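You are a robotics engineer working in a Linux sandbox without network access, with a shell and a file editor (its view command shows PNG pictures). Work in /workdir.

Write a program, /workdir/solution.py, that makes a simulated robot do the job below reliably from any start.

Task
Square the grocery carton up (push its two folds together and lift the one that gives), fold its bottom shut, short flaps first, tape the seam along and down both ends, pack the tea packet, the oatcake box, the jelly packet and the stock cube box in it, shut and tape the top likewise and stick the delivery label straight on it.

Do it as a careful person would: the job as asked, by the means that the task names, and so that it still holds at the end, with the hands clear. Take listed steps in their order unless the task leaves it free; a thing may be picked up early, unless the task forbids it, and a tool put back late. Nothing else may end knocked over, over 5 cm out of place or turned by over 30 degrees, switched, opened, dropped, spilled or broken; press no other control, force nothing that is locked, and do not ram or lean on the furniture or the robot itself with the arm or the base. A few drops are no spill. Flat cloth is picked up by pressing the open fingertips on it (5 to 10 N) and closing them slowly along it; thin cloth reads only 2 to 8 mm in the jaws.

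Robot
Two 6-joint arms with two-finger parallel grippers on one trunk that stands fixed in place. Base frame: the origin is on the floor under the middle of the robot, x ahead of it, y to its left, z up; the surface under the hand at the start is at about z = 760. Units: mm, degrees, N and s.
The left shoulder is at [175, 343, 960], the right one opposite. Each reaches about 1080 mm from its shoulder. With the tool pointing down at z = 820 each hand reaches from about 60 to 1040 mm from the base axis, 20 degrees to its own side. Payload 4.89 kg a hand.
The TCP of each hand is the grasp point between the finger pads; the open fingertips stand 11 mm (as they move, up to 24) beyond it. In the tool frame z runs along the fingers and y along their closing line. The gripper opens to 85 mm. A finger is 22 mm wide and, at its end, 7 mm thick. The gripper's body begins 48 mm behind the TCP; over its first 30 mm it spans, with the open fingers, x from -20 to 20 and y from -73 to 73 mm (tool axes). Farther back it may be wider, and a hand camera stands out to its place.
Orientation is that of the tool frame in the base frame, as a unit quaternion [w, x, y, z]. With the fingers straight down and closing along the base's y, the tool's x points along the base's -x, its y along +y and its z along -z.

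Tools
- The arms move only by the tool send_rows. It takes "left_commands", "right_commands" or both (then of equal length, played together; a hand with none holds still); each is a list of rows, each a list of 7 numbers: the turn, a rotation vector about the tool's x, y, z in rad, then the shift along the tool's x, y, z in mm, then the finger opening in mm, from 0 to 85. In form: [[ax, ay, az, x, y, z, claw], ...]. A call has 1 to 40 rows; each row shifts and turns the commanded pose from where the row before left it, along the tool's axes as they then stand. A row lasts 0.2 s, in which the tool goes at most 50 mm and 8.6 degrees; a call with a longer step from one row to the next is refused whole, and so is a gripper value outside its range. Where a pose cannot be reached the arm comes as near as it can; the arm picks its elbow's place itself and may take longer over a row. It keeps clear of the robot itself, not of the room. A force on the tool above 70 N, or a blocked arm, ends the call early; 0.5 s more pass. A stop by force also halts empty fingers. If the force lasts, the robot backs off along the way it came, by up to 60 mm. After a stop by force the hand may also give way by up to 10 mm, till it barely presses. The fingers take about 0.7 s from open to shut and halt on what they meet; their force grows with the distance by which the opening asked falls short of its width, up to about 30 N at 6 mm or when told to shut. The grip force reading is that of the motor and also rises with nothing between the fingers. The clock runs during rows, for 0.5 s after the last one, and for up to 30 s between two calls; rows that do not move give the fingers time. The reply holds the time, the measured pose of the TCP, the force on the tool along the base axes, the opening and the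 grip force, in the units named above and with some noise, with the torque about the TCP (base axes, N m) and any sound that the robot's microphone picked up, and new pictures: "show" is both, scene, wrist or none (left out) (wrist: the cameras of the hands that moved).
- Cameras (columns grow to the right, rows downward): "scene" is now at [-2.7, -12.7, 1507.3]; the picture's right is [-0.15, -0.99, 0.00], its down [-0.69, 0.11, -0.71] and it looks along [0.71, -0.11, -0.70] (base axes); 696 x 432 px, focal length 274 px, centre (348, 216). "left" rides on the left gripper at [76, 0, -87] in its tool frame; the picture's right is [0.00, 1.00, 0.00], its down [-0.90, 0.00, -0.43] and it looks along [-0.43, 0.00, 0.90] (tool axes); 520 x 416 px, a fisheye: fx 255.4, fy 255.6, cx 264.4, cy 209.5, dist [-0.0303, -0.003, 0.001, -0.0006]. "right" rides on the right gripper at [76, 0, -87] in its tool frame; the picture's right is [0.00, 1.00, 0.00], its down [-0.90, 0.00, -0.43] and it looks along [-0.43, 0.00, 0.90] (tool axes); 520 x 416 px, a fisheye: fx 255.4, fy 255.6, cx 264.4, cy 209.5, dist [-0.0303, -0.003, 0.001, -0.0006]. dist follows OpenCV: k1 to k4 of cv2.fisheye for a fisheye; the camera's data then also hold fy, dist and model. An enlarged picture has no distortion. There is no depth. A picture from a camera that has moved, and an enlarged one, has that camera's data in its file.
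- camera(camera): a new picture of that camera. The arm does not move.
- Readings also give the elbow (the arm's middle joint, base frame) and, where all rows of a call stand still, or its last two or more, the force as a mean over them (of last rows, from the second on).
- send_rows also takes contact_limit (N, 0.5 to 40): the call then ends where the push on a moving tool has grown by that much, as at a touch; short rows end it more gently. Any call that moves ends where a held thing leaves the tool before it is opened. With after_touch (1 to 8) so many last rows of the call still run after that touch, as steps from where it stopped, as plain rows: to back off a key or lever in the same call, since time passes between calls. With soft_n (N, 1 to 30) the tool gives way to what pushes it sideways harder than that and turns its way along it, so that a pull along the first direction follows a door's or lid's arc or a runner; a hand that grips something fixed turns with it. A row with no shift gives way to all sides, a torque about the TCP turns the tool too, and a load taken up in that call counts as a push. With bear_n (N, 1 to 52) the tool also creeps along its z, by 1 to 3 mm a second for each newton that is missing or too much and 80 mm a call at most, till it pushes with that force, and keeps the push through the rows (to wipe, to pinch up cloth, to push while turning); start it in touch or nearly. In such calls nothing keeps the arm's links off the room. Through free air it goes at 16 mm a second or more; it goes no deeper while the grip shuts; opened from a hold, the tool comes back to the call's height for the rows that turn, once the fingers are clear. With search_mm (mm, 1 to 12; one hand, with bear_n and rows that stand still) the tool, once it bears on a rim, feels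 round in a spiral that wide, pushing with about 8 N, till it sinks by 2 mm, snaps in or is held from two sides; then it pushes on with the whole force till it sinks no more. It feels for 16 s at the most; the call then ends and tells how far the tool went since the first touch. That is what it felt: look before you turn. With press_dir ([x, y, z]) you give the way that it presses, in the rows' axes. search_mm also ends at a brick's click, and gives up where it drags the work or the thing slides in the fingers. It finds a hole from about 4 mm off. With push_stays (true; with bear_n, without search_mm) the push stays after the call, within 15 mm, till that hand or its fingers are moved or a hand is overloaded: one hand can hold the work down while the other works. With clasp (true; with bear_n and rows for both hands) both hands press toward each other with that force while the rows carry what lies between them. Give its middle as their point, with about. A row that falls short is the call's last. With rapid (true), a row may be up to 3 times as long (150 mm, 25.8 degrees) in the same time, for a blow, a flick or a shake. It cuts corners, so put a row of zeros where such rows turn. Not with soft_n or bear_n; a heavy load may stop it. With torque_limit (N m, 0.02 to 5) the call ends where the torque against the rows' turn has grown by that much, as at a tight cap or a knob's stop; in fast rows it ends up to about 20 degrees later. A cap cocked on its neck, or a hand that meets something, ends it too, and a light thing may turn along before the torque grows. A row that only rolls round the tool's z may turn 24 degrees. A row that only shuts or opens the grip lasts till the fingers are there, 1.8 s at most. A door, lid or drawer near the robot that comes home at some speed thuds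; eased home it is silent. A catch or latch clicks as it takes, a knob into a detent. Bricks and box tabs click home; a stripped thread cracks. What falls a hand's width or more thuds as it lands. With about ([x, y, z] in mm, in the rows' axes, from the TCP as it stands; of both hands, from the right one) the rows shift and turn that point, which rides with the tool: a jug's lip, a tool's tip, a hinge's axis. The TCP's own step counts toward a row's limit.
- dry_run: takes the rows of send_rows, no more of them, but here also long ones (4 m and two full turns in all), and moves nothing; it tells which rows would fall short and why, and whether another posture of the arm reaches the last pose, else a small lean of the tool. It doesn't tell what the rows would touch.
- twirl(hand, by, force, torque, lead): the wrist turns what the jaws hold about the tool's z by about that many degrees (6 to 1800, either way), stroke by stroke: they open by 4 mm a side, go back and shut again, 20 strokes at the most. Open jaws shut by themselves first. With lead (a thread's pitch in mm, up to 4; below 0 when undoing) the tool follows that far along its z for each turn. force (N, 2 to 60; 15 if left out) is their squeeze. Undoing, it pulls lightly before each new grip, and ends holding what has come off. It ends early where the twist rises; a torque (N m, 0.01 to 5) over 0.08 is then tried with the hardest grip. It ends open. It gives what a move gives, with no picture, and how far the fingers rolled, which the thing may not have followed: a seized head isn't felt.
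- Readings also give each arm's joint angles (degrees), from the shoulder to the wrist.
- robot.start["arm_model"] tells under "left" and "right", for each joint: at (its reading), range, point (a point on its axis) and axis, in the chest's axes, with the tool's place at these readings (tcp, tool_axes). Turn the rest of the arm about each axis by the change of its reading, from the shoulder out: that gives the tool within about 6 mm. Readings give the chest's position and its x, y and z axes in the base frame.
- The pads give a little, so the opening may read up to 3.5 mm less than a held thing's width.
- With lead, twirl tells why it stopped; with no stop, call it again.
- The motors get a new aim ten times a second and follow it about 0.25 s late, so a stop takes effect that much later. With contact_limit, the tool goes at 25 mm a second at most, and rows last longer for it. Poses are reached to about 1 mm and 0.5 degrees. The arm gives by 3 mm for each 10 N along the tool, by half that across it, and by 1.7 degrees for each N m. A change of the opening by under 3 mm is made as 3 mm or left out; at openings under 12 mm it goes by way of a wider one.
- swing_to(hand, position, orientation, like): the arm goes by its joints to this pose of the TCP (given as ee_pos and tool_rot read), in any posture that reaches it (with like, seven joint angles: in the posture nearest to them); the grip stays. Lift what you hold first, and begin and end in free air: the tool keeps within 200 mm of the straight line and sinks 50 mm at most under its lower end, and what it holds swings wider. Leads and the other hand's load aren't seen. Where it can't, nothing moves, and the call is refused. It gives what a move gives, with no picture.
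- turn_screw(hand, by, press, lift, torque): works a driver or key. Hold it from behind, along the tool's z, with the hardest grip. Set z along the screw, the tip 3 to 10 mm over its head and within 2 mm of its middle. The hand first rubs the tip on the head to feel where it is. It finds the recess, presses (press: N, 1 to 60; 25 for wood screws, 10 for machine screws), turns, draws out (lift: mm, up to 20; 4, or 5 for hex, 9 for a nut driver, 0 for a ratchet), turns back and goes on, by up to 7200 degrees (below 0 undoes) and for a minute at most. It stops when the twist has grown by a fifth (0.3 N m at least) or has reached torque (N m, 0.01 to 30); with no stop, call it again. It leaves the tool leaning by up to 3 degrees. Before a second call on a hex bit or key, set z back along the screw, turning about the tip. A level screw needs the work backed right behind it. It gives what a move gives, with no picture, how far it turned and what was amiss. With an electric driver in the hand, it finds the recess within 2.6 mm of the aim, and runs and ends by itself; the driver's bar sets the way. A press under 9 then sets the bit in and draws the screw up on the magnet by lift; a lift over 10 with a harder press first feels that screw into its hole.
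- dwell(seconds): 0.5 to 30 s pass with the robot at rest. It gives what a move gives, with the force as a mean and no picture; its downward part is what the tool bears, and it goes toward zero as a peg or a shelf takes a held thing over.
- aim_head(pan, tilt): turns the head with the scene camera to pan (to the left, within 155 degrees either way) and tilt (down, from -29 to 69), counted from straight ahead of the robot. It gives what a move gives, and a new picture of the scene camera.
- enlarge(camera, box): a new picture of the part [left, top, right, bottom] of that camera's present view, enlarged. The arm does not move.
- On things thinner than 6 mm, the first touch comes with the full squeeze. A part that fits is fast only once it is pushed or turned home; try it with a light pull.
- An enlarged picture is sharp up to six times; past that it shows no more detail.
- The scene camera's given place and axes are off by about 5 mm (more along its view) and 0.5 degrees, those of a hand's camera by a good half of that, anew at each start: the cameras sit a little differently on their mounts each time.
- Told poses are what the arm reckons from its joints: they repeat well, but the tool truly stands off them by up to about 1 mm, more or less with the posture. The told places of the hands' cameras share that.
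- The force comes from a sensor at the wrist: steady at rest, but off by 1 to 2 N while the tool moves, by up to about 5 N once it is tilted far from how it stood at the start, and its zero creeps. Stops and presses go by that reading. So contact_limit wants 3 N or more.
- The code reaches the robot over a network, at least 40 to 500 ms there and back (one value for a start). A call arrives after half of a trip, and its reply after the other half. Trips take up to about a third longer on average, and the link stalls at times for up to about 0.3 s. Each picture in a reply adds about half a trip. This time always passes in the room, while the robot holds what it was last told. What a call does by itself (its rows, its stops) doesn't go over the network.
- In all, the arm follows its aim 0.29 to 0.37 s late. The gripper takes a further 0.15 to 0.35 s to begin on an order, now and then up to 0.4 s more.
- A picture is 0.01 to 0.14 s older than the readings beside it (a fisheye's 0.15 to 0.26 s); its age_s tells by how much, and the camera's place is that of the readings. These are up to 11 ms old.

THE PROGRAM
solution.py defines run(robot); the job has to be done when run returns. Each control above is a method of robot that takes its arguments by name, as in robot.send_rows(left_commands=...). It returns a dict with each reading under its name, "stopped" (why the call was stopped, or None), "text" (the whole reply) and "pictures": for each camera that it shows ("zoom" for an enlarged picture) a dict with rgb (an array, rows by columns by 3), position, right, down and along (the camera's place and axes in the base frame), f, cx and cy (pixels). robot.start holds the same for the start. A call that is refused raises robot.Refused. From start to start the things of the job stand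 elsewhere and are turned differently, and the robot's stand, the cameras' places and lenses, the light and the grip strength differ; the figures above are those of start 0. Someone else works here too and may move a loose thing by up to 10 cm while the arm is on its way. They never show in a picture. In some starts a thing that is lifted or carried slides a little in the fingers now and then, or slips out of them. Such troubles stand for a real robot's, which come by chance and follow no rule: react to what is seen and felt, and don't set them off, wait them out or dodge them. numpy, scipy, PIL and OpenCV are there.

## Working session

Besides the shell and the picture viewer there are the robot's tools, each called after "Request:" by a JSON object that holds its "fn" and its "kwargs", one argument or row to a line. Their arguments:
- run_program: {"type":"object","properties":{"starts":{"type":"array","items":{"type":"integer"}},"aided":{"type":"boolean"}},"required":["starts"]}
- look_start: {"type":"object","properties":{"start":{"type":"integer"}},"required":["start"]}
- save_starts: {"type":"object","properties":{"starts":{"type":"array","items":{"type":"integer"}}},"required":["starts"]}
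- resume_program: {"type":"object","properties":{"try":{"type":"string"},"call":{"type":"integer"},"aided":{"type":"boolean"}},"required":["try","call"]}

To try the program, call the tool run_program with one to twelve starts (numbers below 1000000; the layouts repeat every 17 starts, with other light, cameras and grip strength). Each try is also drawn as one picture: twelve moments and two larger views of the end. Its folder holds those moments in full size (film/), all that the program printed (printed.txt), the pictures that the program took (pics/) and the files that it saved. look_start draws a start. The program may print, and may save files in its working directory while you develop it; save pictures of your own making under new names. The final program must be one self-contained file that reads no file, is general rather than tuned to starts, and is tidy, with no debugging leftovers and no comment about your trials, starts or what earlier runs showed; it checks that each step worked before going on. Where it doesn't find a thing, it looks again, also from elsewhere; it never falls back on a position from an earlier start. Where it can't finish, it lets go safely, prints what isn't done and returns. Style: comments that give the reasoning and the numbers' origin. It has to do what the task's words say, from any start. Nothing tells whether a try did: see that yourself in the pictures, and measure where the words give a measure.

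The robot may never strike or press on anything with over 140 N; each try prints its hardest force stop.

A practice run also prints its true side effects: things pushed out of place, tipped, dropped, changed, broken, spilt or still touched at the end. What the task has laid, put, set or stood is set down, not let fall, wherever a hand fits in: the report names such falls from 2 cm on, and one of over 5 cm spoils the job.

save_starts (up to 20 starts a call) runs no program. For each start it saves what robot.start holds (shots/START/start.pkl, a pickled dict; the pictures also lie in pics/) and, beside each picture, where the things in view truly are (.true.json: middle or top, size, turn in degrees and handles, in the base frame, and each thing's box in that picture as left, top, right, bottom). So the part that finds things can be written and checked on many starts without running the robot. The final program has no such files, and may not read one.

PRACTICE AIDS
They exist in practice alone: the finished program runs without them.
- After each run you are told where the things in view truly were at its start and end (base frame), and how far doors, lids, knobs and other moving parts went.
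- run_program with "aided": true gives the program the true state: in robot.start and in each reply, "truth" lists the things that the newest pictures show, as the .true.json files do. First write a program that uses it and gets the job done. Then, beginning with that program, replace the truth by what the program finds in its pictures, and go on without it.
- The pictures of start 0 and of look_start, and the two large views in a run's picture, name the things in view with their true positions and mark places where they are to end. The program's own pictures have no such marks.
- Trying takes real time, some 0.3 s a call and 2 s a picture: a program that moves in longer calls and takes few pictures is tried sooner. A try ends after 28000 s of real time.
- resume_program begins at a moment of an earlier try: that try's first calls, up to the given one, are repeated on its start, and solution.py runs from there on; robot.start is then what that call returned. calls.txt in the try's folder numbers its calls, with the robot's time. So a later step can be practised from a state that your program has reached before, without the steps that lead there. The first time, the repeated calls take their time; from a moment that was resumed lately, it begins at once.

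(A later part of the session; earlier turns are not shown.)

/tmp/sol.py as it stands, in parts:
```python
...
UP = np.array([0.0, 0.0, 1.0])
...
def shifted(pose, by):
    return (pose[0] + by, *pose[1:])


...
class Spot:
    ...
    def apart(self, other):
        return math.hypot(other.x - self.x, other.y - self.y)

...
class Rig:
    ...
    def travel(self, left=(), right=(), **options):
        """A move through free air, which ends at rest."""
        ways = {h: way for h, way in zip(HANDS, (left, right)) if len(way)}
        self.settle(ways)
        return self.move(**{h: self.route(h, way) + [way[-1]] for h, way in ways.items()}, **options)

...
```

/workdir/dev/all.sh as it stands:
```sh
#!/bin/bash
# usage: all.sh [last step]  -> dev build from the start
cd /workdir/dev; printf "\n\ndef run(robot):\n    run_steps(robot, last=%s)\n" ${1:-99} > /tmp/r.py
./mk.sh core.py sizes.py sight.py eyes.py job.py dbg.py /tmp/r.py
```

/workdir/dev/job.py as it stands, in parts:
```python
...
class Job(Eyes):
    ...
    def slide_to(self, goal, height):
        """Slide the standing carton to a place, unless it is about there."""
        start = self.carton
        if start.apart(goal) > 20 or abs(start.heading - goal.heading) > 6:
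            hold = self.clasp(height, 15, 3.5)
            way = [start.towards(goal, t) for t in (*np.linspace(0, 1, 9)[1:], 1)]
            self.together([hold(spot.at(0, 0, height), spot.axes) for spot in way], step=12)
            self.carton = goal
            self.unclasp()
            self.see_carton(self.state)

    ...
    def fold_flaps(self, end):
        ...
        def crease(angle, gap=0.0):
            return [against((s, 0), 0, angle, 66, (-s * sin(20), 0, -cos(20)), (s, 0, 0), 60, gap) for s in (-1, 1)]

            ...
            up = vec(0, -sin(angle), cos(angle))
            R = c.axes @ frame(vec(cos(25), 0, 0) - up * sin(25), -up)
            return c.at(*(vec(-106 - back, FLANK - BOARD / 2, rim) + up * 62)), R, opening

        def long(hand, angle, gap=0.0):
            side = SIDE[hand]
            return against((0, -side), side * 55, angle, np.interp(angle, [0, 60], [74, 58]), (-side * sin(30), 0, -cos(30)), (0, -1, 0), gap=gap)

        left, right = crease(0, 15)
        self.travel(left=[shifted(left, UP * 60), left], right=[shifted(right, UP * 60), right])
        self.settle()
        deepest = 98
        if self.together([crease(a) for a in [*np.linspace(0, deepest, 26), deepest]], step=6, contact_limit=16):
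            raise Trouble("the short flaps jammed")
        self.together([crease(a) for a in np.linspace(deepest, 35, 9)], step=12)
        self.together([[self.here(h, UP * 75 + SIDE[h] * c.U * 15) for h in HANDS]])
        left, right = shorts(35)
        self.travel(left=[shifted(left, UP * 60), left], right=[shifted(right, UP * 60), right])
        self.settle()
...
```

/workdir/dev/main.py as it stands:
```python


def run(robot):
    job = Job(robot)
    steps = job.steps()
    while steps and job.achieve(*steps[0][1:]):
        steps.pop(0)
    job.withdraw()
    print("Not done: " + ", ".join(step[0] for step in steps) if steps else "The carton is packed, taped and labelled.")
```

```bash
cd /workdir/dev; python3 - <<'EOF'
s=open('job.py').read()
def rep(a,b):
    global s
    assert s.count(a)==1,(a,s.count(a)); s=s.replace(a,b)
rep('''        left, right = crease(0, 15)
        self.travel(left=[shifted(left, UP * 60), left], right=[shifted(right, UP * 60), right])
''','''        left, right = crease(0, 15)
        self.travel(left=[shifted(left, UP * 45), left], right=[shifted(right, UP * 45), right])
''')
rep('start.apart(goal) > 20 or abs(start.heading - goal.heading) > 6','start.apart(goal) > 12 or abs(start.heading - goal.heading) > 4')
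open('job.py','w').write(s)
EOF
for w in 12,0,4 0,0,0; do echo "W $w"; WORK=$w GAP=20 python3 fake.py 7 2>&1 | grep -i "GAVE\|UNREACH\|arms\|limit\|leaflet\|fold" | cut -c1-150; done; ./all.sh
```

```text
W 12,0,4
7 GAVE UP fold the bottom flaps see_carton:711<<module>:133
W 0,0,0
fold_flaps:1072<<module>:133               right elbow            27  [7]
```

Request:
{"fn": "run_program", "kwargs": {
  "starts": [17,18,19,21,22,24,29,31,1012,2013,3022,4011],
  "aided": true
}}

```text
start 17: the program ran to its end; ended at 1796 s after 585 calls; force stops 0; side effects: none; picture: runs/049_start17/film.png
truly, at the start (base frame, mm): grocery carton middle [750.0, 15.0, 762.0], turned -96.0 degrees; tea packet middle [640.0, 247.0, 784.0], turned -88.0 degrees; grocery carton inside top [706.0, 19.0, 848.0], turned -96.0 degrees; oatcake box middle [719.0, 247.0, 784.0], turned -92.0 degrees; jelly packet middle [798.0, 246.0, 778.0], turned -89.0 degrees; stock cube box middle [877.0, 245.0, 777.0], turned -93.0 degrees; delivery label middle [674.0, -557.0, 835.0], turned -94.0 degrees; red tape gun middle [758.0, -397.0, 789.0], turned -1.0 degrees; grocery tray middle [758.0, 246.0, 766.0], turned -90.0 degrees; grocery carton back bottom flap middle [640.0, -145.0, 772.0], turned to 0.0 degrees (shut 90.0, open 0.0); grocery carton back wall middle [734.0, -154.0, 772.0], turned to 178.0 degrees (shut 90.0, open 0.0); grocery carton back top flap middle [827.0, -163.0, 772.0], turned to 0.0 degrees (shut 90.0, open 0.0); label feeder middle [700.0, -559.0, 797.0], turned -94.0 degrees; grocery carton left bottom flap middle [664.0, 59.0, 769.0], turned to 0.0 degrees (shut 90.0, open 0.0); grocery carton left wall middle [754.0, 50.0, 769.0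], turned to 2.0 degrees (shut 90.0, open 0.0); grocery carton front bottom flap middle [657.0, 24.0, 762.0], turned to 0.0 degrees (shut 90.0, open 0.0)
truly, at the end (base frame, mm): grocery carton middle [768.0, 11.0, 812.0], turned -61.0 degrees; delivery label middle [652.0, -55.0, 865.0], turned 30.0 degrees; label feeder middle [700.0, -559.0, 797.0], turned -94.0 degrees; red tape gun middle [761.0, -400.0, 789.0], turned 0.0 degrees; grocery carton right top flap middle [731.0, -101.0, 859.0], turned to 89.9 degrees (shut 90.0, open 0.0); grocery tray middle [759.0, 248.0, 766.0], turned -91.0 degrees; grocery carton back top flap middle [656.0, -55.0, 863.0], turned to 90.1 degrees (shut 90.0, open 0.0); grocery carton right wall middle [752.0, -139.0, 812.0], turned to 89.0 degrees (shut 90.0, open 0.0); grocery carton back wall middle [618.0, -76.0, 812.0], turned to 91.0 degrees (shut 90.0, open 0.0); grocery carton left wall middle [634.0, 74.0, 812.0], turned to 89.0 degrees (shut 90.0, open 0.0); grocery carton left top flap middle [655.0, 37.0, 859.0], turned to 89.9 degrees (shut 90.0, open 0.0)
truly, parts that move: grocery carton back bottom flap turns from 90 (shut) to 0 (open) degrees: 0 at the start, 0 to 90.3 on the way, 90 at the end; grocery carton back wall turns from 90 (shut) to 0 (open) degrees: 178 at the start, 45 to 178 on the way, 91 at the end; grocery carton back top flap turns from 90 (shut) to 0 (open) degrees: 0 at the start, 0 to 90.3 on the way, 90.1 at the end; grocery carton left bottom flap turns from 90 (shut) to 0 (open) degrees: 0 at the start, -0.3 to 95.7 on the way, 89.7 at the end; grocery carton left wall turns from 90 (shut) to 0 (open) degrees: 2 at the start, 2 to 135 on the way, 89 at the end; grocery carton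 front bottom flap turns from 90 (shut) to 0 (open) degrees: 0 at the start, 0 to 90.3 on the way, 90 at the end; grocery carton left top flap turns from 90 (shut) to 0 (open) degrees: 0 at the start, 0 to 95.5 on the way, 89.9 at the end; grocery carton front top flap turns from 90 (shut) to 0 (open) degrees: 0 at the start, 0 to 90.3 on the way, 90.2 at the end

start 18: the program ran to its end; ended at 1489 s after 510 calls; force stops 0; side effects: none; picture: runs/049_start18/film.png
truly, at the start (base frame, mm): grocery carton middle [742.0, 72.0, 762.0], turned -91.0 degrees; tea packet middle [644.0, 321.0, 784.0], turned -89.0 degrees; grocery carton inside top [698.0, 73.0, 848.0], turned -91.0 degrees; oatcake box middle [723.0, 319.0, 784.0], turned -93.0 degrees; jelly packet middle [802.0, 317.0, 778.0], turned -90.0 degrees; stock cube box middle [881.0, 316.0, 777.0], turned -94.0 degrees; delivery label middle [796.0, -514.0, 835.0], turned -86.0 degrees; grocery carton back bottom flap middle [646.0, -97.0, 772.0], turned to 0.0 degrees (shut 90.0, open 0.0); grocery tray middle [762.0, 318.0, 766.0], turned -91.0 degrees; grocery carton back wall middle [740.0, -98.0, 772.0], turned to 178.0 degrees (shut 90.0, open 0.0); grocery carton front bottom flap middle [648.0, 73.0, 762.0], turned to 0.0 degrees (shut 90.0, open 0.0); grocery carton left bottom flap middle [653.0, 108.0, 769.0], turned to 0.0 degrees (shut 90.0, open 0.0); grocery carton back top flap middle [834.0, -99.0, 772.0], turned to 0.0 degrees (shut 90.0, open 0.0); grocery carton left wall middle [743.0, 107.0, 769.0], turned to 2.0 degrees (shut 90.0, open 0.0); red tape gun middle [758.0, -326.0, 789.0], turned -1.0 degrees; grocery carton front top flap middle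 [836.0, 71.0, 762.0], turned to 0.0 degrees (shut 90.0, open 0.0)
truly, at the end (base frame, mm): grocery carton middle [778.0, 3.0, 812.0], turned -60.0 degrees; delivery label middle [665.0, -65.0, 865.0], turned 30.0 degrees; red tape gun middle [759.0, -324.0, 789.0], turned 3.0 degrees; grocery tray middle [762.0, 318.0, 766.0], turned -91.0 degrees; label feeder middle [822.0, -513.0, 797.0], turned -86.0 degrees; grocery carton right top flap middle [742.0, -110.0, 859.0], turned to 89.9 degrees (shut 90.0, open 0.0); grocery carton back top flap middle [667.0, -65.0, 863.0], turned to 90.1 degrees (shut 90.0, open 0.0); grocery carton back wall middle [629.0, -86.0, 812.0], turned to 91.3 degrees (shut 90.0, open 0.0); grocery carton right wall middle [764.0, -147.0, 812.0], turned to 88.7 degrees (shut 90.0, open 0.0)
truly, parts that move: grocery carton back bottom flap turns from 90 (shut) to 0 (open) degrees: 0 at the start, -0.4 to 90.3 on the way, 90 at the end; grocery carton back wall turns from 90 (shut) to 0 (open) degrees: 178 at the start, 45 to 178 on the way, 91.3 at the end; grocery carton front bottom flap turns from 90 (shut) to 0 (open) degrees: 0 at the start, 0 to 90.3 on the way, 90 at the end; grocery carton left bottom flap turns from 90 (shut) to 0 (open) degrees: 0 at the start, -0.4 to 95.8 on the way, 89.7 at the end; grocery carton back top flap turns from 90 (shut) to 0 (open) degrees: 0 at the start, 0 to 90.3 on the way, 90.1 at the end; grocery carton left wall turns from 90 (shut) to 0 (open) degrees: 2 at the start, 2 to 135 on the way, 88.7 at the end; grocery carton front top flap turns from 90 (shut) to 0 (open) degrees: 0 at the start, -0.1 to 90.3 on the way, 90.2 at the end; grocery carton left top flap turns from 90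 (shut) to 0 (open) degrees: 0 at the start, 0 to 96.5 on the way, 89.9 at the end

start 19: the program ran to its end; ended at 1490 s after 510 calls; force stops 0; side effects: none; picture: runs/049_start19/film.png
truly, at the start (base frame, mm): tea packet middle [637.0, 320.0, 784.0], turned -89.0 degrees; grocery carton inside top [704.0, 68.0, 848.0], turned -99.0 degrees; oatcake box middle [716.0, 319.0, 784.0], turned -93.0 degrees; jelly packet middle [795.0, 318.0, 778.0], turned -90.0 degrees; stock cube box middle [874.0, 317.0, 777.0], turned -94.0 degrees; delivery label middle [794.0, -493.0, 835.0], turned -94.0 degrees; grocery tray middle [755.0, 318.0, 766.0], turned -91.0 degrees; grocery carton back bottom flap middle [628.0, -92.0, 772.0], turned to 0.0 degrees (shut 90.0, open 0.0); grocery carton back wall middle [720.0, -107.0, 772.0], turned to 178.0 degrees (shut 90.0, open 0.0); grocery carton left bottom flap middle [665.0, 110.0, 769.0], turned to 0.0 degrees (shut 90.0, open 0.0); grocery carton front bottom flap middle [655.0, 76.0, 762.0], turned to 0.0 degrees (shut 90.0, open 0.0); grocery carton back top flap middle [813.0, -122.0, 772.0], turned to 0.0 degrees (shut 90.0, open 0.0); red tape gun middle [758.0, -327.0, 789.0], turned -1.0 degrees; grocery carton left wall middle [753.0, 95.0, 769.0], turned to 2.0 degrees (shut 90.0, open 0.0)
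truly, at the end (base frame, mm): grocery carton middle [770.0, 2.0, 812.0], turned -61.0 degrees; delivery label middle [656.0, -65.0, 865.0], turned 30.0 degrees; red tape gun middle [759.0, -321.0, 789.0], turned 4.0 degrees; grocery tray middle [755.0, 318.0, 766.0], turned -91.0 degrees; label feeder middle [820.0, -495.0, 797.0], turned -94.0 degrees; grocery carton right top flap middle [733.0, -111.0, 859.0], turned to 89.9 degrees (shut 90.0, open 0.0); grocery carton back top flap middle [658.0, -64.0, 863.0], turned to 90.1 degrees (shut 90.0, open 0.0); grocery carton right wall middle [755.0, -148.0, 812.0], turned to 89.1 degrees (shut 90.0, open 0.0); grocery carton back wall middle [620.0, -85.0, 812.0], turned to 90.9 degrees (shut 90.0, open 0.0); grocery carton left wall middle [636.0, 64.0, 812.0], turned to 89.1 degrees (shut 90.0, open 0.0)
truly, parts that move: grocery carton back bottom flap turns from 90 (shut) to 0 (open) degrees: 0 at the start, -0.4 to 90.3 on the way, 90 at the end; grocery carton back wall turns from 90 (shut) to 0 (open) degrees: 178 at the start, 45 to 178 on the way, 90.9 at the end; grocery carton left bottom flap turns from 90 (shut) to 0 (open) degrees: 0 at the start, 0 to 96.4 on the way, 89.7 at the end; grocery carton front bottom flap turns from 90 (shut) to 0 (open) degrees: 0 at the start, 0 to 90.3 on the way, 90 at the end; grocery carton back top flap turns from 90 (shut) to 0 (open) degrees: 0 at the start, -0.1 to 90.3 on the way, 90.1 at the end; grocery carton left wall turns from 90 (shut) to 0 (open) degrees: 2 at the start, 2 to 135 on the way, 89.1 at the end; grocery carton left top flap turns from 90 (shut) to 0 (open) degrees: 0 at the start, 0 to 95.9 on the way, 89.9 at the end; grocery carton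 front top flap turns from 90 (shut) to 0 (open) degrees: 0 at the start, -0.1 to 90.3 on the way, 90.2 at the end

start 21: the program ran to its end; ended at 1553 s after 523 calls; force stops 0; side effects: none; picture: runs/049_start21/film.png
truly, at the start (base frame, mm): tea packet middle [648.0, 244.0, 784.0], turned -89.0 degrees; grocery carton inside top [704.0, -6.0, 848.0], turned -93.0 degrees; oatcake box middle [727.0, 242.0, 784.0], turned -93.0 degrees; jelly packet middle [806.0, 241.0, 778.0], turned -90.0 degrees; stock cube box middle [885.0, 239.0, 777.0], turned -94.0 degrees; delivery label middle [712.0, -591.0, 835.0], turned -92.0 degrees; grocery carton back bottom flap middle [647.0, -174.0, 772.0], turned to 0.0 degrees (shut 90.0, open 0.0); grocery carton right bottom flap middle [649.0, -209.0, 765.0], turned to -0.0 degrees (shut 90.0, open 0.0); grocery carton back wall middle [741.0, -178.0, 772.0], turned to 178.0 degrees (shut 90.0, open 0.0); grocery carton front bottom flap middle [655.0, -4.0, 762.0], turned to 0.0 degrees (shut 90.0, open 0.0); grocery carton left bottom flap middle [661.0, 31.0, 769.0], turned to 0.0 degrees (shut 90.0, open 0.0); grocery carton left wall middle [751.0, 26.0, 769.0], turned to 2.0 degrees (shut 90.0, open 0.0); grocery carton back top flap middle [834.0, -183.0, 772.0], turned to 0.0 degrees (shut 90.0, open 0.0); grocery tray middle [766.0, 242.0, 766.0], turned -91.0 degrees; grocery carton front top flap middle [843.0, -13.0, 762.0], turned to 0.0 degrees (shut 90.0, open 0.0); grocery carton left top flap middle [840.0, 22.0, 769.0], turned to 0.0 degrees (shut 90.0, open 0.0)
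truly, at the end (base frame, mm): grocery carton middle [787.0, 5.0, 812.0], turned -60.0 degrees; delivery label middle [673.0, -63.0, 865.0], turned 30.0 degrees; red tape gun middle [766.0, -446.0, 789.0], turned -7.0 degrees; label feeder middle [738.0, -592.0, 797.0], turned -92.0 degrees; grocery carton right top flap middle [750.0, -108.0, 859.0], turned to 89.9 degrees (shut 90.0, open 0.0); grocery tray middle [766.0, 242.0, 766.0], turned -91.0 degrees; grocery carton back top flap middle [675.0, -62.0, 863.0], turned to 90.1 degrees (shut 90.0, open 0.0); grocery carton back wall middle [637.0, -84.0, 812.0], turned to 91.3 degrees (shut 90.0, open 0.0); grocery carton right wall middle [772.0, -145.0, 812.0], turned to 88.7 degrees (shut 90.0, open 0.0)
truly, parts that move: grocery carton back bottom flap turns from 90 (shut) to 0 (open) degrees: 0 at the start, -0.4 to 90.3 on the way, 90 at the end; grocery carton right bottom flap turns from 90 (shut) to 0 (open) degrees: -0 at the start, -0.1 to 96.7 on the way, 89.7 at the end; grocery carton back wall turns from 90 (shut) to 0 (open) degrees: 178 at the start, 45 to 178 on the way, 91.3 at the end; grocery carton front bottom flap turns from 90 (shut) to 0 (open) degrees: 0 at the start, 0 to 90.3 on the way, 90 at the end; grocery carton left bottom flap turns from 90 (shut) to 0 (open) degrees: 0 at the start, -0.4 to 94.6 on the way, 89.7 at the end; grocery carton left wall turns from 90 (shut) to 0 (open) degrees: 2 at the start, 2 to 135 on the way, 88.7 at the end; grocery carton back top flap turns from 90 (shut) to 0 (open) degrees: 0 at the start, 0 to 90.3 on the way, 90.1 at the end; grocery carton front top flap turns from 90 (shut) to 0 (open) degrees: 0 at the start, -0.2 to 90.3 on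 the way, 90.2 at the end

start 22: the program ran to its end; ended at 1509 s after 528 calls; force stops 0; side effects: none; picture: runs/049_start22/film.png
truly, at the start (base frame, mm): grocery carton middle [744.0, 79.0, 762.0], turned -95.0 degrees; tea packet middle [647.0, 324.0, 784.0], turned -92.0 degrees; grocery carton inside top [699.0, 82.0, 848.0], turned -95.0 degrees; oatcake box middle [726.0, 319.0, 784.0], turned -96.0 degrees; jelly packet middle [805.0, 314.0, 778.0], turned -93.0 degrees; stock cube box middle [884.0, 308.0, 777.0], turned -97.0 degrees; delivery label middle [796.0, -506.0, 835.0], turned -96.0 degrees; grocery carton back bottom flap middle [636.0, -83.0, 772.0], turned to 0.0 degrees (shut 90.0, open 0.0); grocery carton back wall middle [730.0, -91.0, 772.0], turned to 178.0 degrees (shut 90.0, open 0.0); red tape gun middle [758.0, -327.0, 789.0], turned -1.0 degrees; grocery tray middle [766.0, 316.0, 766.0], turned -94.0 degrees; grocery carton back top flap middle [824.0, -98.0, 772.0], turned to 0.0 degrees (shut 90.0, open 0.0); grocery carton front bottom flap middle [650.0, 86.0, 762.0], turned to 0.0 degrees (shut 90.0, open 0.0); grocery carton left bottom flap middle [657.0, 121.0, 769.0], turned to 0.0 degrees (shut 90.0, open 0.0); grocery carton left wall middle [747.0, 114.0, 769.0], turned to 2.0 degrees (shut 90.0, open 0.0)
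truly, at the end (base frame, mm): grocery carton middle [778.0, 2.0, 812.0], turned -60.0 degrees; delivery label middle [664.0, -66.0, 865.0], turned 30.0 degrees; red tape gun middle [759.0, -323.0, 789.0], turned 3.0 degrees; grocery tray middle [766.0, 316.0, 766.0], turned -94.0 degrees; label feeder middle [822.0, -508.0, 797.0], turned -96.0 degrees; grocery carton right top flap middle [743.0, -110.0, 859.0], turned to 89.9 degrees (shut 90.0, open 0.0); grocery carton back top flap middle [666.0, -65.0, 863.0], turned to 90.1 degrees (shut 90.0, open 0.0); grocery carton back wall middle [629.0, -86.0, 812.0], turned to 90.7 degrees (shut 90.0, open 0.0); grocery carton right wall middle [765.0, -148.0, 812.0], turned to 89.3 degrees (shut 90.0, open 0.0); grocery carton left wall middle [643.0, 63.0, 812.0], turned to 89.3 degrees (shut 90.0, open 0.0)
truly, parts that move: grocery carton back bottom flap turns from 90 (shut) to 0 (open) degrees: 0 at the start, -0.3 to 90.3 on the way, 90 at the end; grocery carton back wall turns from 90 (shut) to 0 (open) degrees: 178 at the start, 45 to 178 on the way, 90.7 at the end; grocery carton back top flap turns from 90 (shut) to 0 (open) degrees: 0 at the start, 0 to 90.3 on the way, 90.1 at the end; grocery carton front bottom flap turns from 90 (shut) to 0 (open) degrees: 0 at the start, 0 to 90.3 on the way, 90 at the end; grocery carton left bottom flap turns from 90 (shut) to 0 (open) degrees: 0 at the start, 0 to 96.9 on the way, 89.7 at the end; grocery carton left wall turns from 90 (shut) to 0 (open) degrees: 2 at the start, 2 to 135 on the way, 89.3 at the end; grocery carton left top flap turns from 90 (shut) to 0 (open) degrees: 0 at the start, 0 to 96.4 on the way, 89.9 at the end; grocery carton front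 top flap turns from 90 (shut) to 0 (open) degrees: 0 at the start, 0 to 90.3 on the way, 90.2 at the end

start 24: the program ran to its end; ended at 1534 s after 522 calls; force stops 0; side effects: none; picture: runs/049_start24/film.png
truly, at the start (base frame, mm): tea packet middle [707.0, 249.0, 784.0], turned -89.0 degrees; grocery carton inside top [760.0, -19.0, 848.0], turned -100.0 degrees; oatcake box middle [786.0, 248.0, 784.0], turned -93.0 degrees; jelly packet middle [865.0, 247.0, 778.0], turned -90.0 degrees; stock cube box middle [944.0, 246.0, 777.0], turned -94.0 degrees; delivery label middle [846.0, -570.0, 835.0], turned -90.0 degrees; grocery carton back bottom flap middle [683.0, -178.0, 772.0], turned to 0.0 degrees (shut 90.0, open 0.0); grocery carton right bottom flap middle [681.0, -214.0, 765.0], turned to -0.0 degrees (shut 90.0, open 0.0); grocery carton back wall middle [776.0, -194.0, 772.0], turned to 178.0 degrees (shut 90.0, open 0.0); grocery carton left bottom flap middle [722.0, 23.0, 769.0], turned to 0.0 degrees (shut 90.0, open 0.0); grocery carton front bottom flap middle [712.0, -11.0, 762.0], turned to 0.0 degrees (shut 90.0, open 0.0); grocery tray middle [826.0, 247.0, 766.0], turned -91.0 degrees; red tape gun middle [828.0, -397.0, 789.0], turned -1.0 degrees; grocery carton back top flap middle [868.0, -210.0, 772.0], turned to 0.0 degrees (shut 90.0, open 0.0)
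truly, at the end (base frame, mm): grocery carton middle [818.0, 4.0, 812.0], turned -61.0 degrees; delivery label middle [704.0, -63.0, 865.0], turned 31.0 degrees; red tape gun middle [831.0, -398.0, 789.0], turned 0.0 degrees; grocery carton back top flap middle [706.0, -64.0, 863.0], turned to 90.1 degrees (shut 90.0, open 0.0); grocery carton right top flap middle [781.0, -110.0, 859.0], turned to 89.9 degrees (shut 90.0, open 0.0); grocery carton back wall middle [669.0, -85.0, 812.0], turned to 91.4 degrees (shut 90.0, open 0.0)
truly, parts that move: grocery carton back bottom flap turns from 90 (shut) to 0 (open) degrees: 0 at the start, -0.5 to 90.3 on the way, 90 at the end; grocery carton right bottom flap turns from 90 (shut) to 0 (open) degrees: -0 at the start, -0.1 to 98.2 on the way, 89.7 at the end; grocery carton back wall turns from 90 (shut) to 0 (open) degrees: 178 at the start, 45 to 178 on the way, 91.4 at the end; grocery carton left bottom flap turns from 90 (shut) to 0 (open) degrees: 0 at the start, -0.8 to 95.6 on the way, 89.7 at the end; grocery carton front bottom flap turns from 90 (shut) to 0 (open) degrees: 0 at the start, 0 to 90.3 on the way, 90 at the end; grocery carton back top flap turns from 90 (shut) to 0 (open) degrees: 0 at the start, -0.2 to 90.3 on the way, 90.1 at the end; grocery carton left wall turns from 90 (shut) to 0 (open) degrees: 2 at the start, 2 to 135 on the way, 88.6 at the end; grocery carton left top flap turns from 90 (shut) to 0 (open) degrees: 0 at the start, 0 to 96.3 on the way, 89.9 at the end

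start 29: the program ran to its end; ended at 1539 s after 518 calls; force stops 0; side effects: none; picture: runs/049_start29/film.png
truly, at the start (base frame, mm): tea packet middle [637.0, 249.0, 784.0], turned -89.0 degrees; grocery carton inside top [698.0, 2.0, 848.0], turned -91.0 degrees; oatcake box middle [716.0, 248.0, 784.0], turned -93.0 degrees; jelly packet middle [795.0, 247.0, 778.0], turned -90.0 degrees; stock cube box middle [874.0, 246.0, 777.0], turned -94.0 degrees; delivery label middle [709.0, -581.0, 835.0], turned -89.0 degrees; grocery carton back bottom flap middle [646.0, -168.0, 772.0], turned to 0.0 degrees (shut 90.0, open 0.0); grocery carton back wall middle [740.0, -169.0, 772.0], turned to 178.0 degrees (shut 90.0, open 0.0); grocery carton front bottom flap middle [648.0, 2.0, 762.0], turned to 0.0 degrees (shut 90.0, open 0.0); grocery carton left bottom flap middle [653.0, 37.0, 769.0], turned to 0.0 degrees (shut 90.0, open 0.0); grocery carton back top flap middle [834.0, -170.0, 772.0], turned to 0.0 degrees (shut 90.0, open 0.0); grocery carton left wall middle [743.0, 36.0, 769.0], turned to 2.0 degrees (shut 90.0, open 0.0); red tape gun middle [758.0, -397.0, 789.0], turned -1.0 degrees; grocery tray middle [755.0, 247.0, 766.0], turned -91.0 degrees; grocery carton front top flap middle [836.0, 0.0, 762.0], turned to 0.0 degrees (shut 90.0, open 0.0); grocery carton left top flap middle [833.0, 35.0, 769.0], turned to 0.0 degrees (shut 90.0, open 0.0)
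truly, at the end (base frame, mm): grocery carton middle [774.0, 2.0, 812.0], turned -60.0 degrees; delivery label middle [660.0, -66.0, 865.0], turned 31.0 degrees; red tape gun middle [760.0, -400.0, 789.0], turned -2.0 degrees; label feeder middle [735.0, -580.0, 797.0], turned -89.0 degrees; grocery carton right top flap middle [738.0, -111.0, 859.0], turned to 89.9 degrees (shut 90.0, open 0.0); grocery tray middle [755.0, 247.0, 766.0], turned -91.0 degrees; grocery carton back top flap middle [662.0, -65.0, 863.0], turned to 90.1 degrees (shut 90.0, open 0.0); grocery carton back wall middle [624.0, -86.0, 812.0], turned to 90.8 degrees (shut 90.0, open 0.0); grocery carton right wall middle [760.0, -148.0, 812.0], turned to 89.2 degrees (shut 90.0, open 0.0)
truly, parts that move: grocery carton back bottom flap turns from 90 (shut) to 0 (open) degrees: 0 at the start, -0.3 to 90.3 on the way, 90 at the end; grocery carton back wall turns from 90 (shut) to 0 (open) degrees: 178 at the start, 45 to 178 on the way, 90.8 at the end; grocery carton front bottom flap turns from 90 (shut) to 0 (open) degrees: 0 at the start, 0 to 90.3 on the way, 90 at the end; grocery carton left bottom flap turns from 90 (shut) to 0 (open) degrees: 0 at the start, -0.4 to 96 on the way, 89.7 at the end; grocery carton back top flap turns from 90 (shut) to 0 (open) degrees: 0 at the start, 0 to 90.3 on the way, 90.1 at the end; grocery carton left wall turns from 90 (shut) to 0 (open) degrees: 2 at the start, 2 to 135 on the way, 89.2 at the end; grocery carton front top flap turns from 90 (shut) to 0 (open) degrees: 0 at the start, 0 to 90.3 on the way, 90.2 at the end; grocery carton left top flap turns from 90 (shut) to 0 (open) degrees: 0 at the start, 0 to 95.2 on the way, 89.9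 at the end

start 31: the program ran to its end; ended at 1517 s after 513 calls; force stops 0; side effects: none; picture: runs/049_start31/film.png
truly, at the start (base frame, mm): tea packet middle [637.0, 320.0, 784.0], turned -89.0 degrees; grocery carton inside top [698.0, 73.0, 848.0], turned -91.0 degrees; oatcake box middle [716.0, 319.0, 784.0], turned -93.0 degrees; jelly packet middle [795.0, 318.0, 778.0], turned -90.0 degrees; stock cube box middle [874.0, 317.0, 777.0], turned -94.0 degrees; delivery label middle [719.0, -476.0, 835.0], turned -91.0 degrees; grocery carton back bottom flap middle [646.0, -97.0, 772.0], turned to 0.0 degrees (shut 90.0, open 0.0); grocery carton back wall middle [740.0, -98.0, 772.0], turned to 178.0 degrees (shut 90.0, open 0.0); grocery carton front bottom flap middle [648.0, 73.0, 762.0], turned to 0.0 degrees (shut 90.0, open 0.0); grocery carton left bottom flap middle [653.0, 108.0, 769.0], turned to 0.0 degrees (shut 90.0, open 0.0); grocery carton back top flap middle [834.0, -99.0, 772.0], turned to 0.0 degrees (shut 90.0, open 0.0); grocery carton left wall middle [743.0, 107.0, 769.0], turned to 2.0 degrees (shut 90.0, open 0.0); grocery tray middle [755.0, 318.0, 766.0], turned -91.0 degrees; red tape gun middle [758.0, -326.0, 789.0], turned -1.0 degrees; grocery carton front top flap middle [836.0, 71.0, 762.0], turned to 0.0 degrees (shut 90.0, open 0.0)
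truly, at the end (base frame, mm): grocery carton middle [771.0, 3.0, 812.0], turned -60.0 degrees; delivery label middle [657.0, -65.0, 865.0], turned 31.0 degrees; label feeder middle [745.0, -476.0, 797.0], turned -91.0 degrees; red tape gun middle [756.0, -326.0, 789.0], turned 3.0 degrees; grocery tray middle [755.0, 318.0, 766.0], turned -91.0 degrees; grocery carton right top flap middle [735.0, -110.0, 859.0], turned to 89.9 degrees (shut 90.0, open 0.0); grocery carton back top flap middle [659.0, -64.0, 863.0], turned to 90.1 degrees (shut 90.0, open 0.0); grocery carton right wall middle [757.0, -147.0, 812.0], turned to 88.8 degrees (shut 90.0, open 0.0); grocery carton back wall middle [622.0, -86.0, 812.0], turned to 91.2 degrees (shut 90.0, open 0.0); grocery carton left wall middle [635.0, 64.0, 812.0], turned to 88.8 degrees (shut 90.0, open 0.0)
truly, parts that move: grocery carton back bottom flap turns from 90 (shut) to 0 (open) degrees: 0 at the start, -0.8 to 90.3 on the way, 90 at the end; grocery carton back wall turns from 90 (shut) to 0 (open) degrees: 178 at the start, 45 to 178 on the way, 91.2 at the end; grocery carton front bottom flap turns from 90 (shut) to 0 (open) degrees: 0 at the start, 0 to 90.3 on the way, 90 at the end; grocery carton left bottom flap turns from 90 (shut) to 0 (open) degrees: 0 at the start, -0.6 to 96 on the way, 89.7 at the end; grocery carton back top flap turns from 90 (shut) to 0 (open) degrees: 0 at the start, 0 to 90.3 on the way, 90.1 at the end; grocery carton left wall turns from 90 (shut) to 0 (open) degrees: 2 at the start, 2 to 135 on the way, 88.8 at the end; grocery carton front top flap turns from 90 (shut) to 0 (open) degrees: 0 at the start, -0.4 to 90.3 on the way, 90.2 at the end; grocery carton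 left top flap turns from 90 (shut) to 0 (open) degrees: 0 at the start, 0 to 96 on the way, 89.9 at the end

start 1012: the program ran to its end; ended at 1442 s after 517 calls; force stops 0; side effects: none; picture: runs/049_start1012/film.png
truly, at the start (base frame, mm): tea packet middle [719.0, 247.0, 784.0], turned -91.0 degrees; grocery carton inside top [759.0, -14.0, 848.0], turned -97.0 degrees; oatcake box middle [798.0, 243.0, 784.0], turned -95.0 degrees; jelly packet middle [877.0, 239.0, 778.0], turned -92.0 degrees; stock cube box middle [955.0, 235.0, 777.0], turned -96.0 degrees; delivery label middle [811.0, -553.0, 835.0], turned -96.0 degrees; grocery carton right bottom flap middle [689.0, -211.0, 765.0], turned to -0.0 degrees (shut 90.0, open 0.0); grocery carton back bottom flap middle [689.0, -176.0, 772.0], turned to 0.0 degrees (shut 90.0, open 0.0); grocery carton back wall middle [782.0, -188.0, 772.0], turned to 178.0 degrees (shut 90.0, open 0.0); red tape gun middle [828.0, -397.0, 789.0], turned -1.0 degrees; grocery carton back top flap middle [876.0, -199.0, 772.0], turned to 0.0 degrees (shut 90.0, open 0.0); label feeder middle [837.0, -556.0, 797.0], turned -96.0 degrees; grocery carton front bottom flap middle [711.0, -7.0, 762.0], turned to 0.0 degrees (shut 90.0, open 0.0); grocery carton left bottom flap middle [719.0, 27.0, 769.0], turned to 0.0 degrees (shut 90.0, open 0.0); grocery tray middle [837.0, 241.0, 766.0], turned -93.0 degrees; grocery carton left wall middle [808.0, 16.0, 769.0], turned to 2.0 degrees (shut 90.0, open 0.0)
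truly, at the end (base frame, mm): grocery carton middle [817.0, 5.0, 812.0], turned -60.0 degrees; delivery label middle [704.0, -63.0, 865.0], turned 31.0 degrees; red tape gun middle [827.0, -401.0, 789.0], turned 0.0 degrees; grocery carton back top flap middle [706.0, -63.0, 863.0], turned to 90.1 degrees (shut 90.0, open 0.0); grocery carton right top flap middle [782.0, -108.0, 859.0], turned to 90.0 degrees (shut 90.0, open 0.0); label feeder middle [837.0, -556.0, 797.0], turned -96.0 degrees; grocery carton back wall middle [669.0, -85.0, 812.0], turned to 91.1 degrees (shut 90.0, open 0.0)
truly, parts that move: grocery carton right bottom flap turns from 90 (shut) to 0 (open) degrees: -0 at the start, -0.4 to 97.1 on the way, 89.7 at the end; grocery carton back bottom flap turns from 90 (shut) to 0 (open) degrees: 0 at the start, -0.2 to 90.3 on the way, 90 at the end; grocery carton back wall turns from 90 (shut) to 0 (open) degrees: 178 at the start, 45 to 178 on the way, 91.1 at the end; grocery carton back top flap turns from 90 (shut) to 0 (open) degrees: 0 at the start, 0 to 90.3 on the way, 90.1 at the end; grocery carton front bottom flap turns from 90 (shut) to 0 (open) degrees: 0 at the start, 0 to 90.3 on the way, 90 at the end; grocery carton left bottom flap turns from 90 (shut) to 0 (open) degrees: 0 at the start, -0.5 to 95.8 on the way, 89.7 at the end; grocery carton left wall turns from 90 (shut) to 0 (open) degrees: 2 at the start, 2 to 135 on the way, 88.9 at the end; grocery carton left top flap turns from 90 (shut) to 0 (open) degrees: 0 at the start, 0 to 96.2 on the way, 89.9 at the end

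start 2013: the program ran to its end; ended at 1595 s after 514 calls; force stops 0; side effects: none; picture: runs/049_start2013/film.png
truly, at the start (base frame, mm): tea packet middle [707.0, 249.0, 784.0], turned -89.0 degrees; grocery carton inside top [760.0, -19.0, 848.0], turned -100.0 degrees; oatcake box middle [786.0, 248.0, 784.0], turned -93.0 degrees; jelly packet middle [865.0, 247.0, 778.0], turned -90.0 degrees; stock cube box middle [944.0, 246.0, 777.0], turned -94.0 degrees; delivery label middle [846.0, -569.0, 835.0], turned -90.0 degrees; grocery carton right bottom flap middle [681.0, -213.0, 765.0], turned to -0.0 degrees (shut 90.0, open 0.0); grocery carton back bottom flap middle [683.0, -178.0, 772.0], turned to 0.0 degrees (shut 90.0, open 0.0); grocery carton back wall middle [776.0, -194.0, 772.0], turned to 178.0 degrees (shut 90.0, open 0.0); grocery tray middle [826.0, 248.0, 766.0], turned -91.0 degrees; grocery carton left bottom flap middle [722.0, 23.0, 769.0], turned to 0.0 degrees (shut 90.0, open 0.0); red tape gun middle [828.0, -397.0, 789.0], turned -1.0 degrees; grocery carton back top flap middle [868.0, -209.0, 772.0], turned to 0.0 degrees (shut 90.0, open 0.0); grocery carton front bottom flap middle [712.0, -10.0, 762.0], turned to 0.0 degrees (shut 90.0, open 0.0); grocery carton left wall middle [810.0, 8.0, 769.0], turned to 2.0 degrees (shut 90.0, open 0.0); grocery carton front top flap middle [897.0, -42.0, 762.0], turned to 0.0 degrees (shut 90.0, open 0.0)
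truly, at the end (base frame, mm): grocery carton middle [818.0, 4.0, 812.0], turned -60.0 degrees; delivery label middle [704.0, -63.0, 865.0], turned 30.0 degrees; red tape gun middle [830.0, -399.0, 789.0], turned -1.0 degrees; grocery carton back top flap middle [707.0, -63.0, 863.0], turned to 90.1 degrees (shut 90.0, open 0.0); grocery carton right top flap middle [783.0, -108.0, 859.0], turned to 89.9 degrees (shut 90.0, open 0.0); grocery carton back wall middle [669.0, -85.0, 812.0], turned to 90.7 degrees (shut 90.0, open 0.0)
truly, parts that move: grocery carton right bottom flap turns from 90 (shut) to 0 (open) degrees: -0 at the start, -0.3 to 95.7 on the way, 89.7 at the end; grocery carton back bottom flap turns from 90 (shut) to 0 (open) degrees: 0 at the start, 0 to 90.3 on the way, 90 at the end; grocery carton back wall turns from 90 (shut) to 0 (open) degrees: 178 at the start, 45 to 178 on the way, 90.7 at the end; grocery carton left bottom flap turns from 90 (shut) to 0 (open) degrees: 0 at the start, 0 to 97 on the way, 89.7 at the end; grocery carton back top flap turns from 90 (shut) to 0 (open) degrees: 0 at the start, -0.1 to 90.3 on the way, 90.1 at the end; grocery carton front bottom flap turns from 90 (shut) to 0 (open) degrees: 0 at the start, 0 to 90.3 on the way, 90 at the end; grocery carton left wall turns from 90 (shut) to 0 (open) degrees: 2 at the start, 2 to 135 on the way, 89.3 at the end; grocery carton front top flap turns from 90 (shut) to 0 (open) degrees: 0 at the start, 0 to 90.3 on the way, 90.2 at the end

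start 3022: the program ran to its end; ended at 1663 s after 527 calls; force stops 0; side effects: none; picture: runs/049_start3022/film.png
truly, at the start (base frame, mm): tea packet middle [652.0, 318.0, 784.0], turned -89.0 degrees; grocery carton inside top [701.0, 62.0, 848.0], turned -101.0 degrees; oatcake box middle [731.0, 317.0, 784.0], turned -93.0 degrees; jelly packet middle [810.0, 316.0, 778.0], turned -90.0 degrees; stock cube box middle [889.0, 315.0, 777.0], turned -94.0 degrees; delivery label middle [716.0, -494.0, 835.0], turned -89.0 degrees; grocery carton back wall middle [713.0, -114.0, 772.0], turned to 178.0 degrees (shut 90.0, open 0.0); grocery carton back bottom flap middle [621.0, -96.0, 772.0], turned to 0.0 degrees (shut 90.0, open 0.0); red tape gun middle [758.0, -327.0, 789.0], turned -1.0 degrees; grocery carton back top flap middle [805.0, -132.0, 772.0], turned to 0.0 degrees (shut 90.0, open 0.0); grocery tray middle [771.0, 316.0, 766.0], turned -91.0 degrees; grocery carton front bottom flap middle [653.0, 71.0, 762.0], turned to 0.0 degrees (shut 90.0, open 0.0); grocery carton left bottom flap middle [663.0, 105.0, 769.0], turned to 0.0 degrees (shut 90.0, open 0.0); label feeder middle [742.0, -493.0, 797.0], turned -89.0 degrees; grocery carton front top flap middle [837.0, 35.0, 762.0], turned to 0.0 degrees (shut 90.0, open 0.0); grocery carton left wall middle [752.0, 88.0, 769.0], turned to 2.0 degrees (shut 90.0, open 0.0)
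truly, at the end (base frame, mm): grocery carton middle [783.0, 1.0, 812.0], turned -61.0 degrees; delivery label middle [669.0, -66.0, 865.0], turned 29.0 degrees; label feeder middle [742.0, -493.0, 797.0], turned -89.0 degrees; red tape gun middle [757.0, -327.0, 789.0], turned 3.0 degrees; grocery tray middle [771.0, 316.0, 766.0], turned -91.0 degrees; grocery carton right top flap middle [745.0, -112.0, 859.0], turned to 89.9 degrees (shut 90.0, open 0.0); grocery carton back top flap middle [671.0, -65.0, 863.0], turned to 90.1 degrees (shut 90.0, open 0.0); grocery carton back wall middle [633.0, -85.0, 812.0], turned to 91.4 degrees (shut 90.0, open 0.0); grocery carton right wall middle [767.0, -149.0, 812.0], turned to 88.6 degrees (shut 90.0, open 0.0)
truly, parts that move: grocery carton back wall turns from 90 (shut) to 0 (open) degrees: 178 at the start, 45 to 178 on the way, 91.4 at the end; grocery carton back bottom flap turns from 90 (shut) to 0 (open) degrees: 0 at the start, -0.8 to 90.3 on the way, 90 at the end; grocery carton back top flap turns from 90 (shut) to 0 (open) degrees: 0 at the start, 0 to 90.3 on the way, 90.1 at the end; grocery carton front bottom flap turns from 90 (shut) to 0 (open) degrees: 0 at the start, 0 to 90.3 on the way, 90 at the end; grocery carton left bottom flap turns from 90 (shut) to 0 (open) degrees: 0 at the start, -0.1 to 96.3 on the way, 89.7 at the end; grocery carton front top flap turns from 90 (shut) to 0 (open) degrees: 0 at the start, -0.1 to 90.3 on the way, 90.2 at the end; grocery carton left wall turns from 90 (shut) to 0 (open) degrees: 2 at the start, 2 to 135 on the way, 88.6 at the end; grocery carton left top flap turns from 90 (shut) to 0 (open) degrees: 0 at the start, 0 to 95.5 on the way,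 89.9 at the end

start 4011: the program ran to its end; ended at 1626 s after 519 calls; force stops 0; side effects: none; picture: runs/049_start4011/film.png
truly, at the start (base frame, mm): grocery carton middle [742.0, 72.0, 762.0], turned -91.0 degrees; tea packet middle [637.0, 320.0, 784.0], turned -89.0 degrees; grocery carton inside top [698.0, 72.0, 848.0], turned -91.0 degrees; oatcake box middle [716.0, 319.0, 784.0], turned -93.0 degrees; jelly packet middle [795.0, 318.0, 778.0], turned -90.0 degrees; stock cube box middle [874.0, 317.0, 777.0], turned -94.0 degrees; delivery label middle [719.0, -476.0, 835.0], turned -91.0 degrees; grocery carton back bottom flap middle [646.0, -97.0, 772.0], turned to 0.0 degrees (shut 90.0, open 0.0); grocery tray middle [755.0, 318.0, 766.0], turned -91.0 degrees; grocery carton back wall middle [740.0, -98.0, 772.0], turned to 178.0 degrees (shut 90.0, open 0.0); grocery carton front bottom flap middle [648.0, 73.0, 762.0], turned to 0.0 degrees (shut 90.0, open 0.0); grocery carton left bottom flap middle [653.0, 108.0, 769.0], turned to 0.0 degrees (shut 90.0, open 0.0); grocery carton back top flap middle [834.0, -99.0, 772.0], turned to 0.0 degrees (shut 90.0, open 0.0); red tape gun middle [758.0, -327.0, 789.0], turned -1.0 degrees; grocery carton left wall middle [743.0, 107.0, 769.0], turned to 2.0 degrees (shut 90.0, open 0.0); grocery carton front top flap middle [836.0, 71.0, 762.0], turned to 0.0 degrees (shut 90.0, open 0.0)
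truly, at the end (base frame, mm): grocery carton middle [771.0, 2.0, 812.0], turned -60.0 degrees; delivery label middle [657.0, -66.0, 865.0], turned 31.0 degrees; label feeder middle [745.0, -477.0, 797.0], turned -91.0 degrees; red tape gun middle [757.0, -323.0, 789.0], turned 3.0 degrees; grocery tray middle [755.0, 318.0, 766.0], turned -91.0 degrees; grocery carton right top flap middle [734.0, -111.0, 859.0], turned to 89.9 degrees (shut 90.0, open 0.0); grocery carton back top flap middle [659.0, -66.0, 863.0], turned to 90.1 degrees (shut 90.0, open 0.0); grocery carton back wall middle [622.0, -87.0, 812.0], turned to 91.4 degrees (shut 90.0, open 0.0); grocery carton right wall middle [756.0, -148.0, 812.0], turned to 88.6 degrees (shut 90.0, open 0.0)
truly, parts that move: grocery carton back bottom flap turns from 90 (shut) to 0 (open) degrees: 0 at the start, 0 to 90.3 on the way, 90 at the end; grocery carton back wall turns from 90 (shut) to 0 (open) degrees: 178 at the start, 45 to 178 on the way, 91.4 at the end; grocery carton front bottom flap turns from 90 (shut) to 0 (open) degrees: 0 at the start, 0 to 90.3 on the way, 90 at the end; grocery carton left bottom flap turns from 90 (shut) to 0 (open) degrees: 0 at the start, -0.6 to 96.2 on the way, 89.7 at the end; grocery carton back top flap turns from 90 (shut) to 0 (open) degrees: 0 at the start, -0.1 to 90.3 on the way, 90.1 at the end; grocery carton left wall turns from 90 (shut) to 0 (open) degrees: 2 at the start, 2 to 135 on the way, 88.6 at the end; grocery carton front top flap turns from 90 (shut) to 0 (open) degrees: 0 at the start, 0 to 90.3 on the way, 90.2 at the end; grocery carton left top flap turns from 90 (shut) to 0 (open) degrees: 0 at the start, 0 to 95.3 on the way, 89.9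 at the end
```

```bash
cd /workdir/dev; mkdir -p old/v5; cp core.py sizes.py sight.py eyes.py job.py main.py old/v5/; python3 ev.py 049 1 | cut -c1-420
```

```text
049_start1012 gun 20.0 20.0 19.8 19.7 19.9 19.6 |  [-0.2 4.4 2.1];  [-0.7 4.8 -3. ]; s14 ALL DONE real 58667
049_start17 gun 20.0 27.4 32.1 20.2 22.1 25.8 20.2 21.5 46.5 |  [ 0.5 1.2 -1.3];  [-0. 1.3 1.2]; s13 the right hand found nothing to press on; s13 MOVED tea packet 675,1,787,120,0 -> 671,11,787,119,0; s13 MOVED oatcake box 675,0,827,119,0 -> 670,10,827,119,0; s13 MOVED jelly packet 731,-94,781,-60,0 -> 725,-85,781,-61,0; s13 MOVED stock cube box 729,-96,808,-60,0 -> 723,-87,808,-61,0; s14 ALL DONE real 59116
049_start18 gun 20.0 20.3 19.9 19.8 19.8 19.7 |  [-1.6 3.7 -4.5];  [ 2.7 -1.4 -2.1]; s14 ALL DONE real 58751
049_start19 gun 20.3 20.1 20.2 20.2 19.9 20.1 |  [-0.1 -0.9 -4.4];  [ 0.8 -1.2 -3.2]; s14 ALL DONE real 58733
049_start2013 gun 20.3 20.3 20.1 20.1 20.1 19.9 |  [ 4.5 3.3 -9.1];  [ 1.6 1.3 -1.9]; s14 ALL DONE real 58800
049_start21 gun 20.0 27.6 28.1 19.9 20.1 19.5 |  [-5.3 0.2 4.5];  [ 0.4 1.2 -3.7]; s14 ALL DONE real 58758
049_start22 gun 19.8 20.4 21.3 19.7 20.0 19.7 |  [ 1.2 -0.3 -4.8];  [-0.7 2.1 -1.7]; s14 ALL DONE real 58741
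049_start24 gun 19.8 23.8 44.7 19.9 20.2 20.1 |  [ 4.2 4. -4.4];  [ 0.1 -0.8 3.6]; s14 ALL DONE real 58795
049_start29 gun 20.0 20.2 19.5 19.8 19.8 20.2 |  [-1.4 0.4 -5.5];  [ 1.9 -1.4 2.7]; s14 ALL DONE real 58816
049_start3022 gun 20.2 20.2 20.5 20.2 20.7 21.4 |  [1.2 2. 2.7];  [ 4.9 -0.6 -3.3]; s14 ALL DONE real 58919
049_start31 gun 19.9 19.8 20.0 19.9 19.9 19.7 |  [ 0.5 -3. -0.4];  [-2.2 4.2 -1.9]; s14 ALL DONE real 58756
049_start4011 gun 20.7 20.6 20.6 20.6 20.6 20.7 |  [-2.9 2.4 3.6];  [ 5.3 1.4 -8.2]; s14 ALL DONE real 58892
tea packet      q min [0.77 1.  ]  err max [1.4 1.1 0.9]
tape gun        q min [0.75 0.98]  err max [2.9 2.4 0.5]
flat            q min [0.64 0.99] other max 0.12 err max [4.  1.9 0.7]
skewed          q min [0.63 1.  ] other max 0.21 err max [1.8 2.4 0.6]
square          q min [0.56 1.  ] other max 0.26 err max [2.5 2.1 0.9]
bottom open     q min [0.51 1.  ] other max 0.24 err max [2.2 2.  0.6]
bottom ajar     q min [0.53 1.  ] other max 0.35 err max [2.  1.2 0.5]
bottom shut     q min [0.57 1.  ] other max 0.22 err max [1.8 1.4 0.6]
on its side     q min [0.61 1.  ]  err max 
top open        q min [0.4  0.99] other max 0.23 err max [2.2 1.3 0.8]
is_packed       q min [0.45 0.  ]  err max 
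oatcake box     q min [0.86 1.  ] other max 0.85 err max [1.2 1.3 0.7]
jelly packet    q min [0.88 1.  ] other max 0.86 err max [1.6 1.3 1. ]
stock cube box  q min [0.79 1.  ] other max 0.79 err max [1.9 1.5 1.2]
top ajar        q min [0.54 1.  ] other max 0.33 err max [1.  1.6 0.5]
top shut        q min [0.52 0.83] other max 0.36 err max [1.1 2.1 0.7]
label           q min [0.81 1.  ] other max 0.83 err max [1.8 3.  1. ]
stick_label     q min [0.72 1.  ]  err max 
is_labelled     q min [0.69 1.  ]  err max 
bare max 93.0 {'survey': 2, 'calibrate': 2, 'scan': 1, 'see_carton': 7, 'open_tube': 14, 'overbend': 25, 'stand_bottom_up': 10, 'clasp': 2, 'slide_to': 13, 'fold_flaps': 14, 'is_taped': 3, 'see': 2, 'take_gun': 3, 'tape': 34, 'measure_gun': 22, 'stroke': 32, 'put_back': 4, 'tip_over': 16, 'is_packed': 3, 'pack': 4, 'is_labelled': 3, 'stick_label': 23, 'withdraw': 7, 'slide_flat': 2}
```

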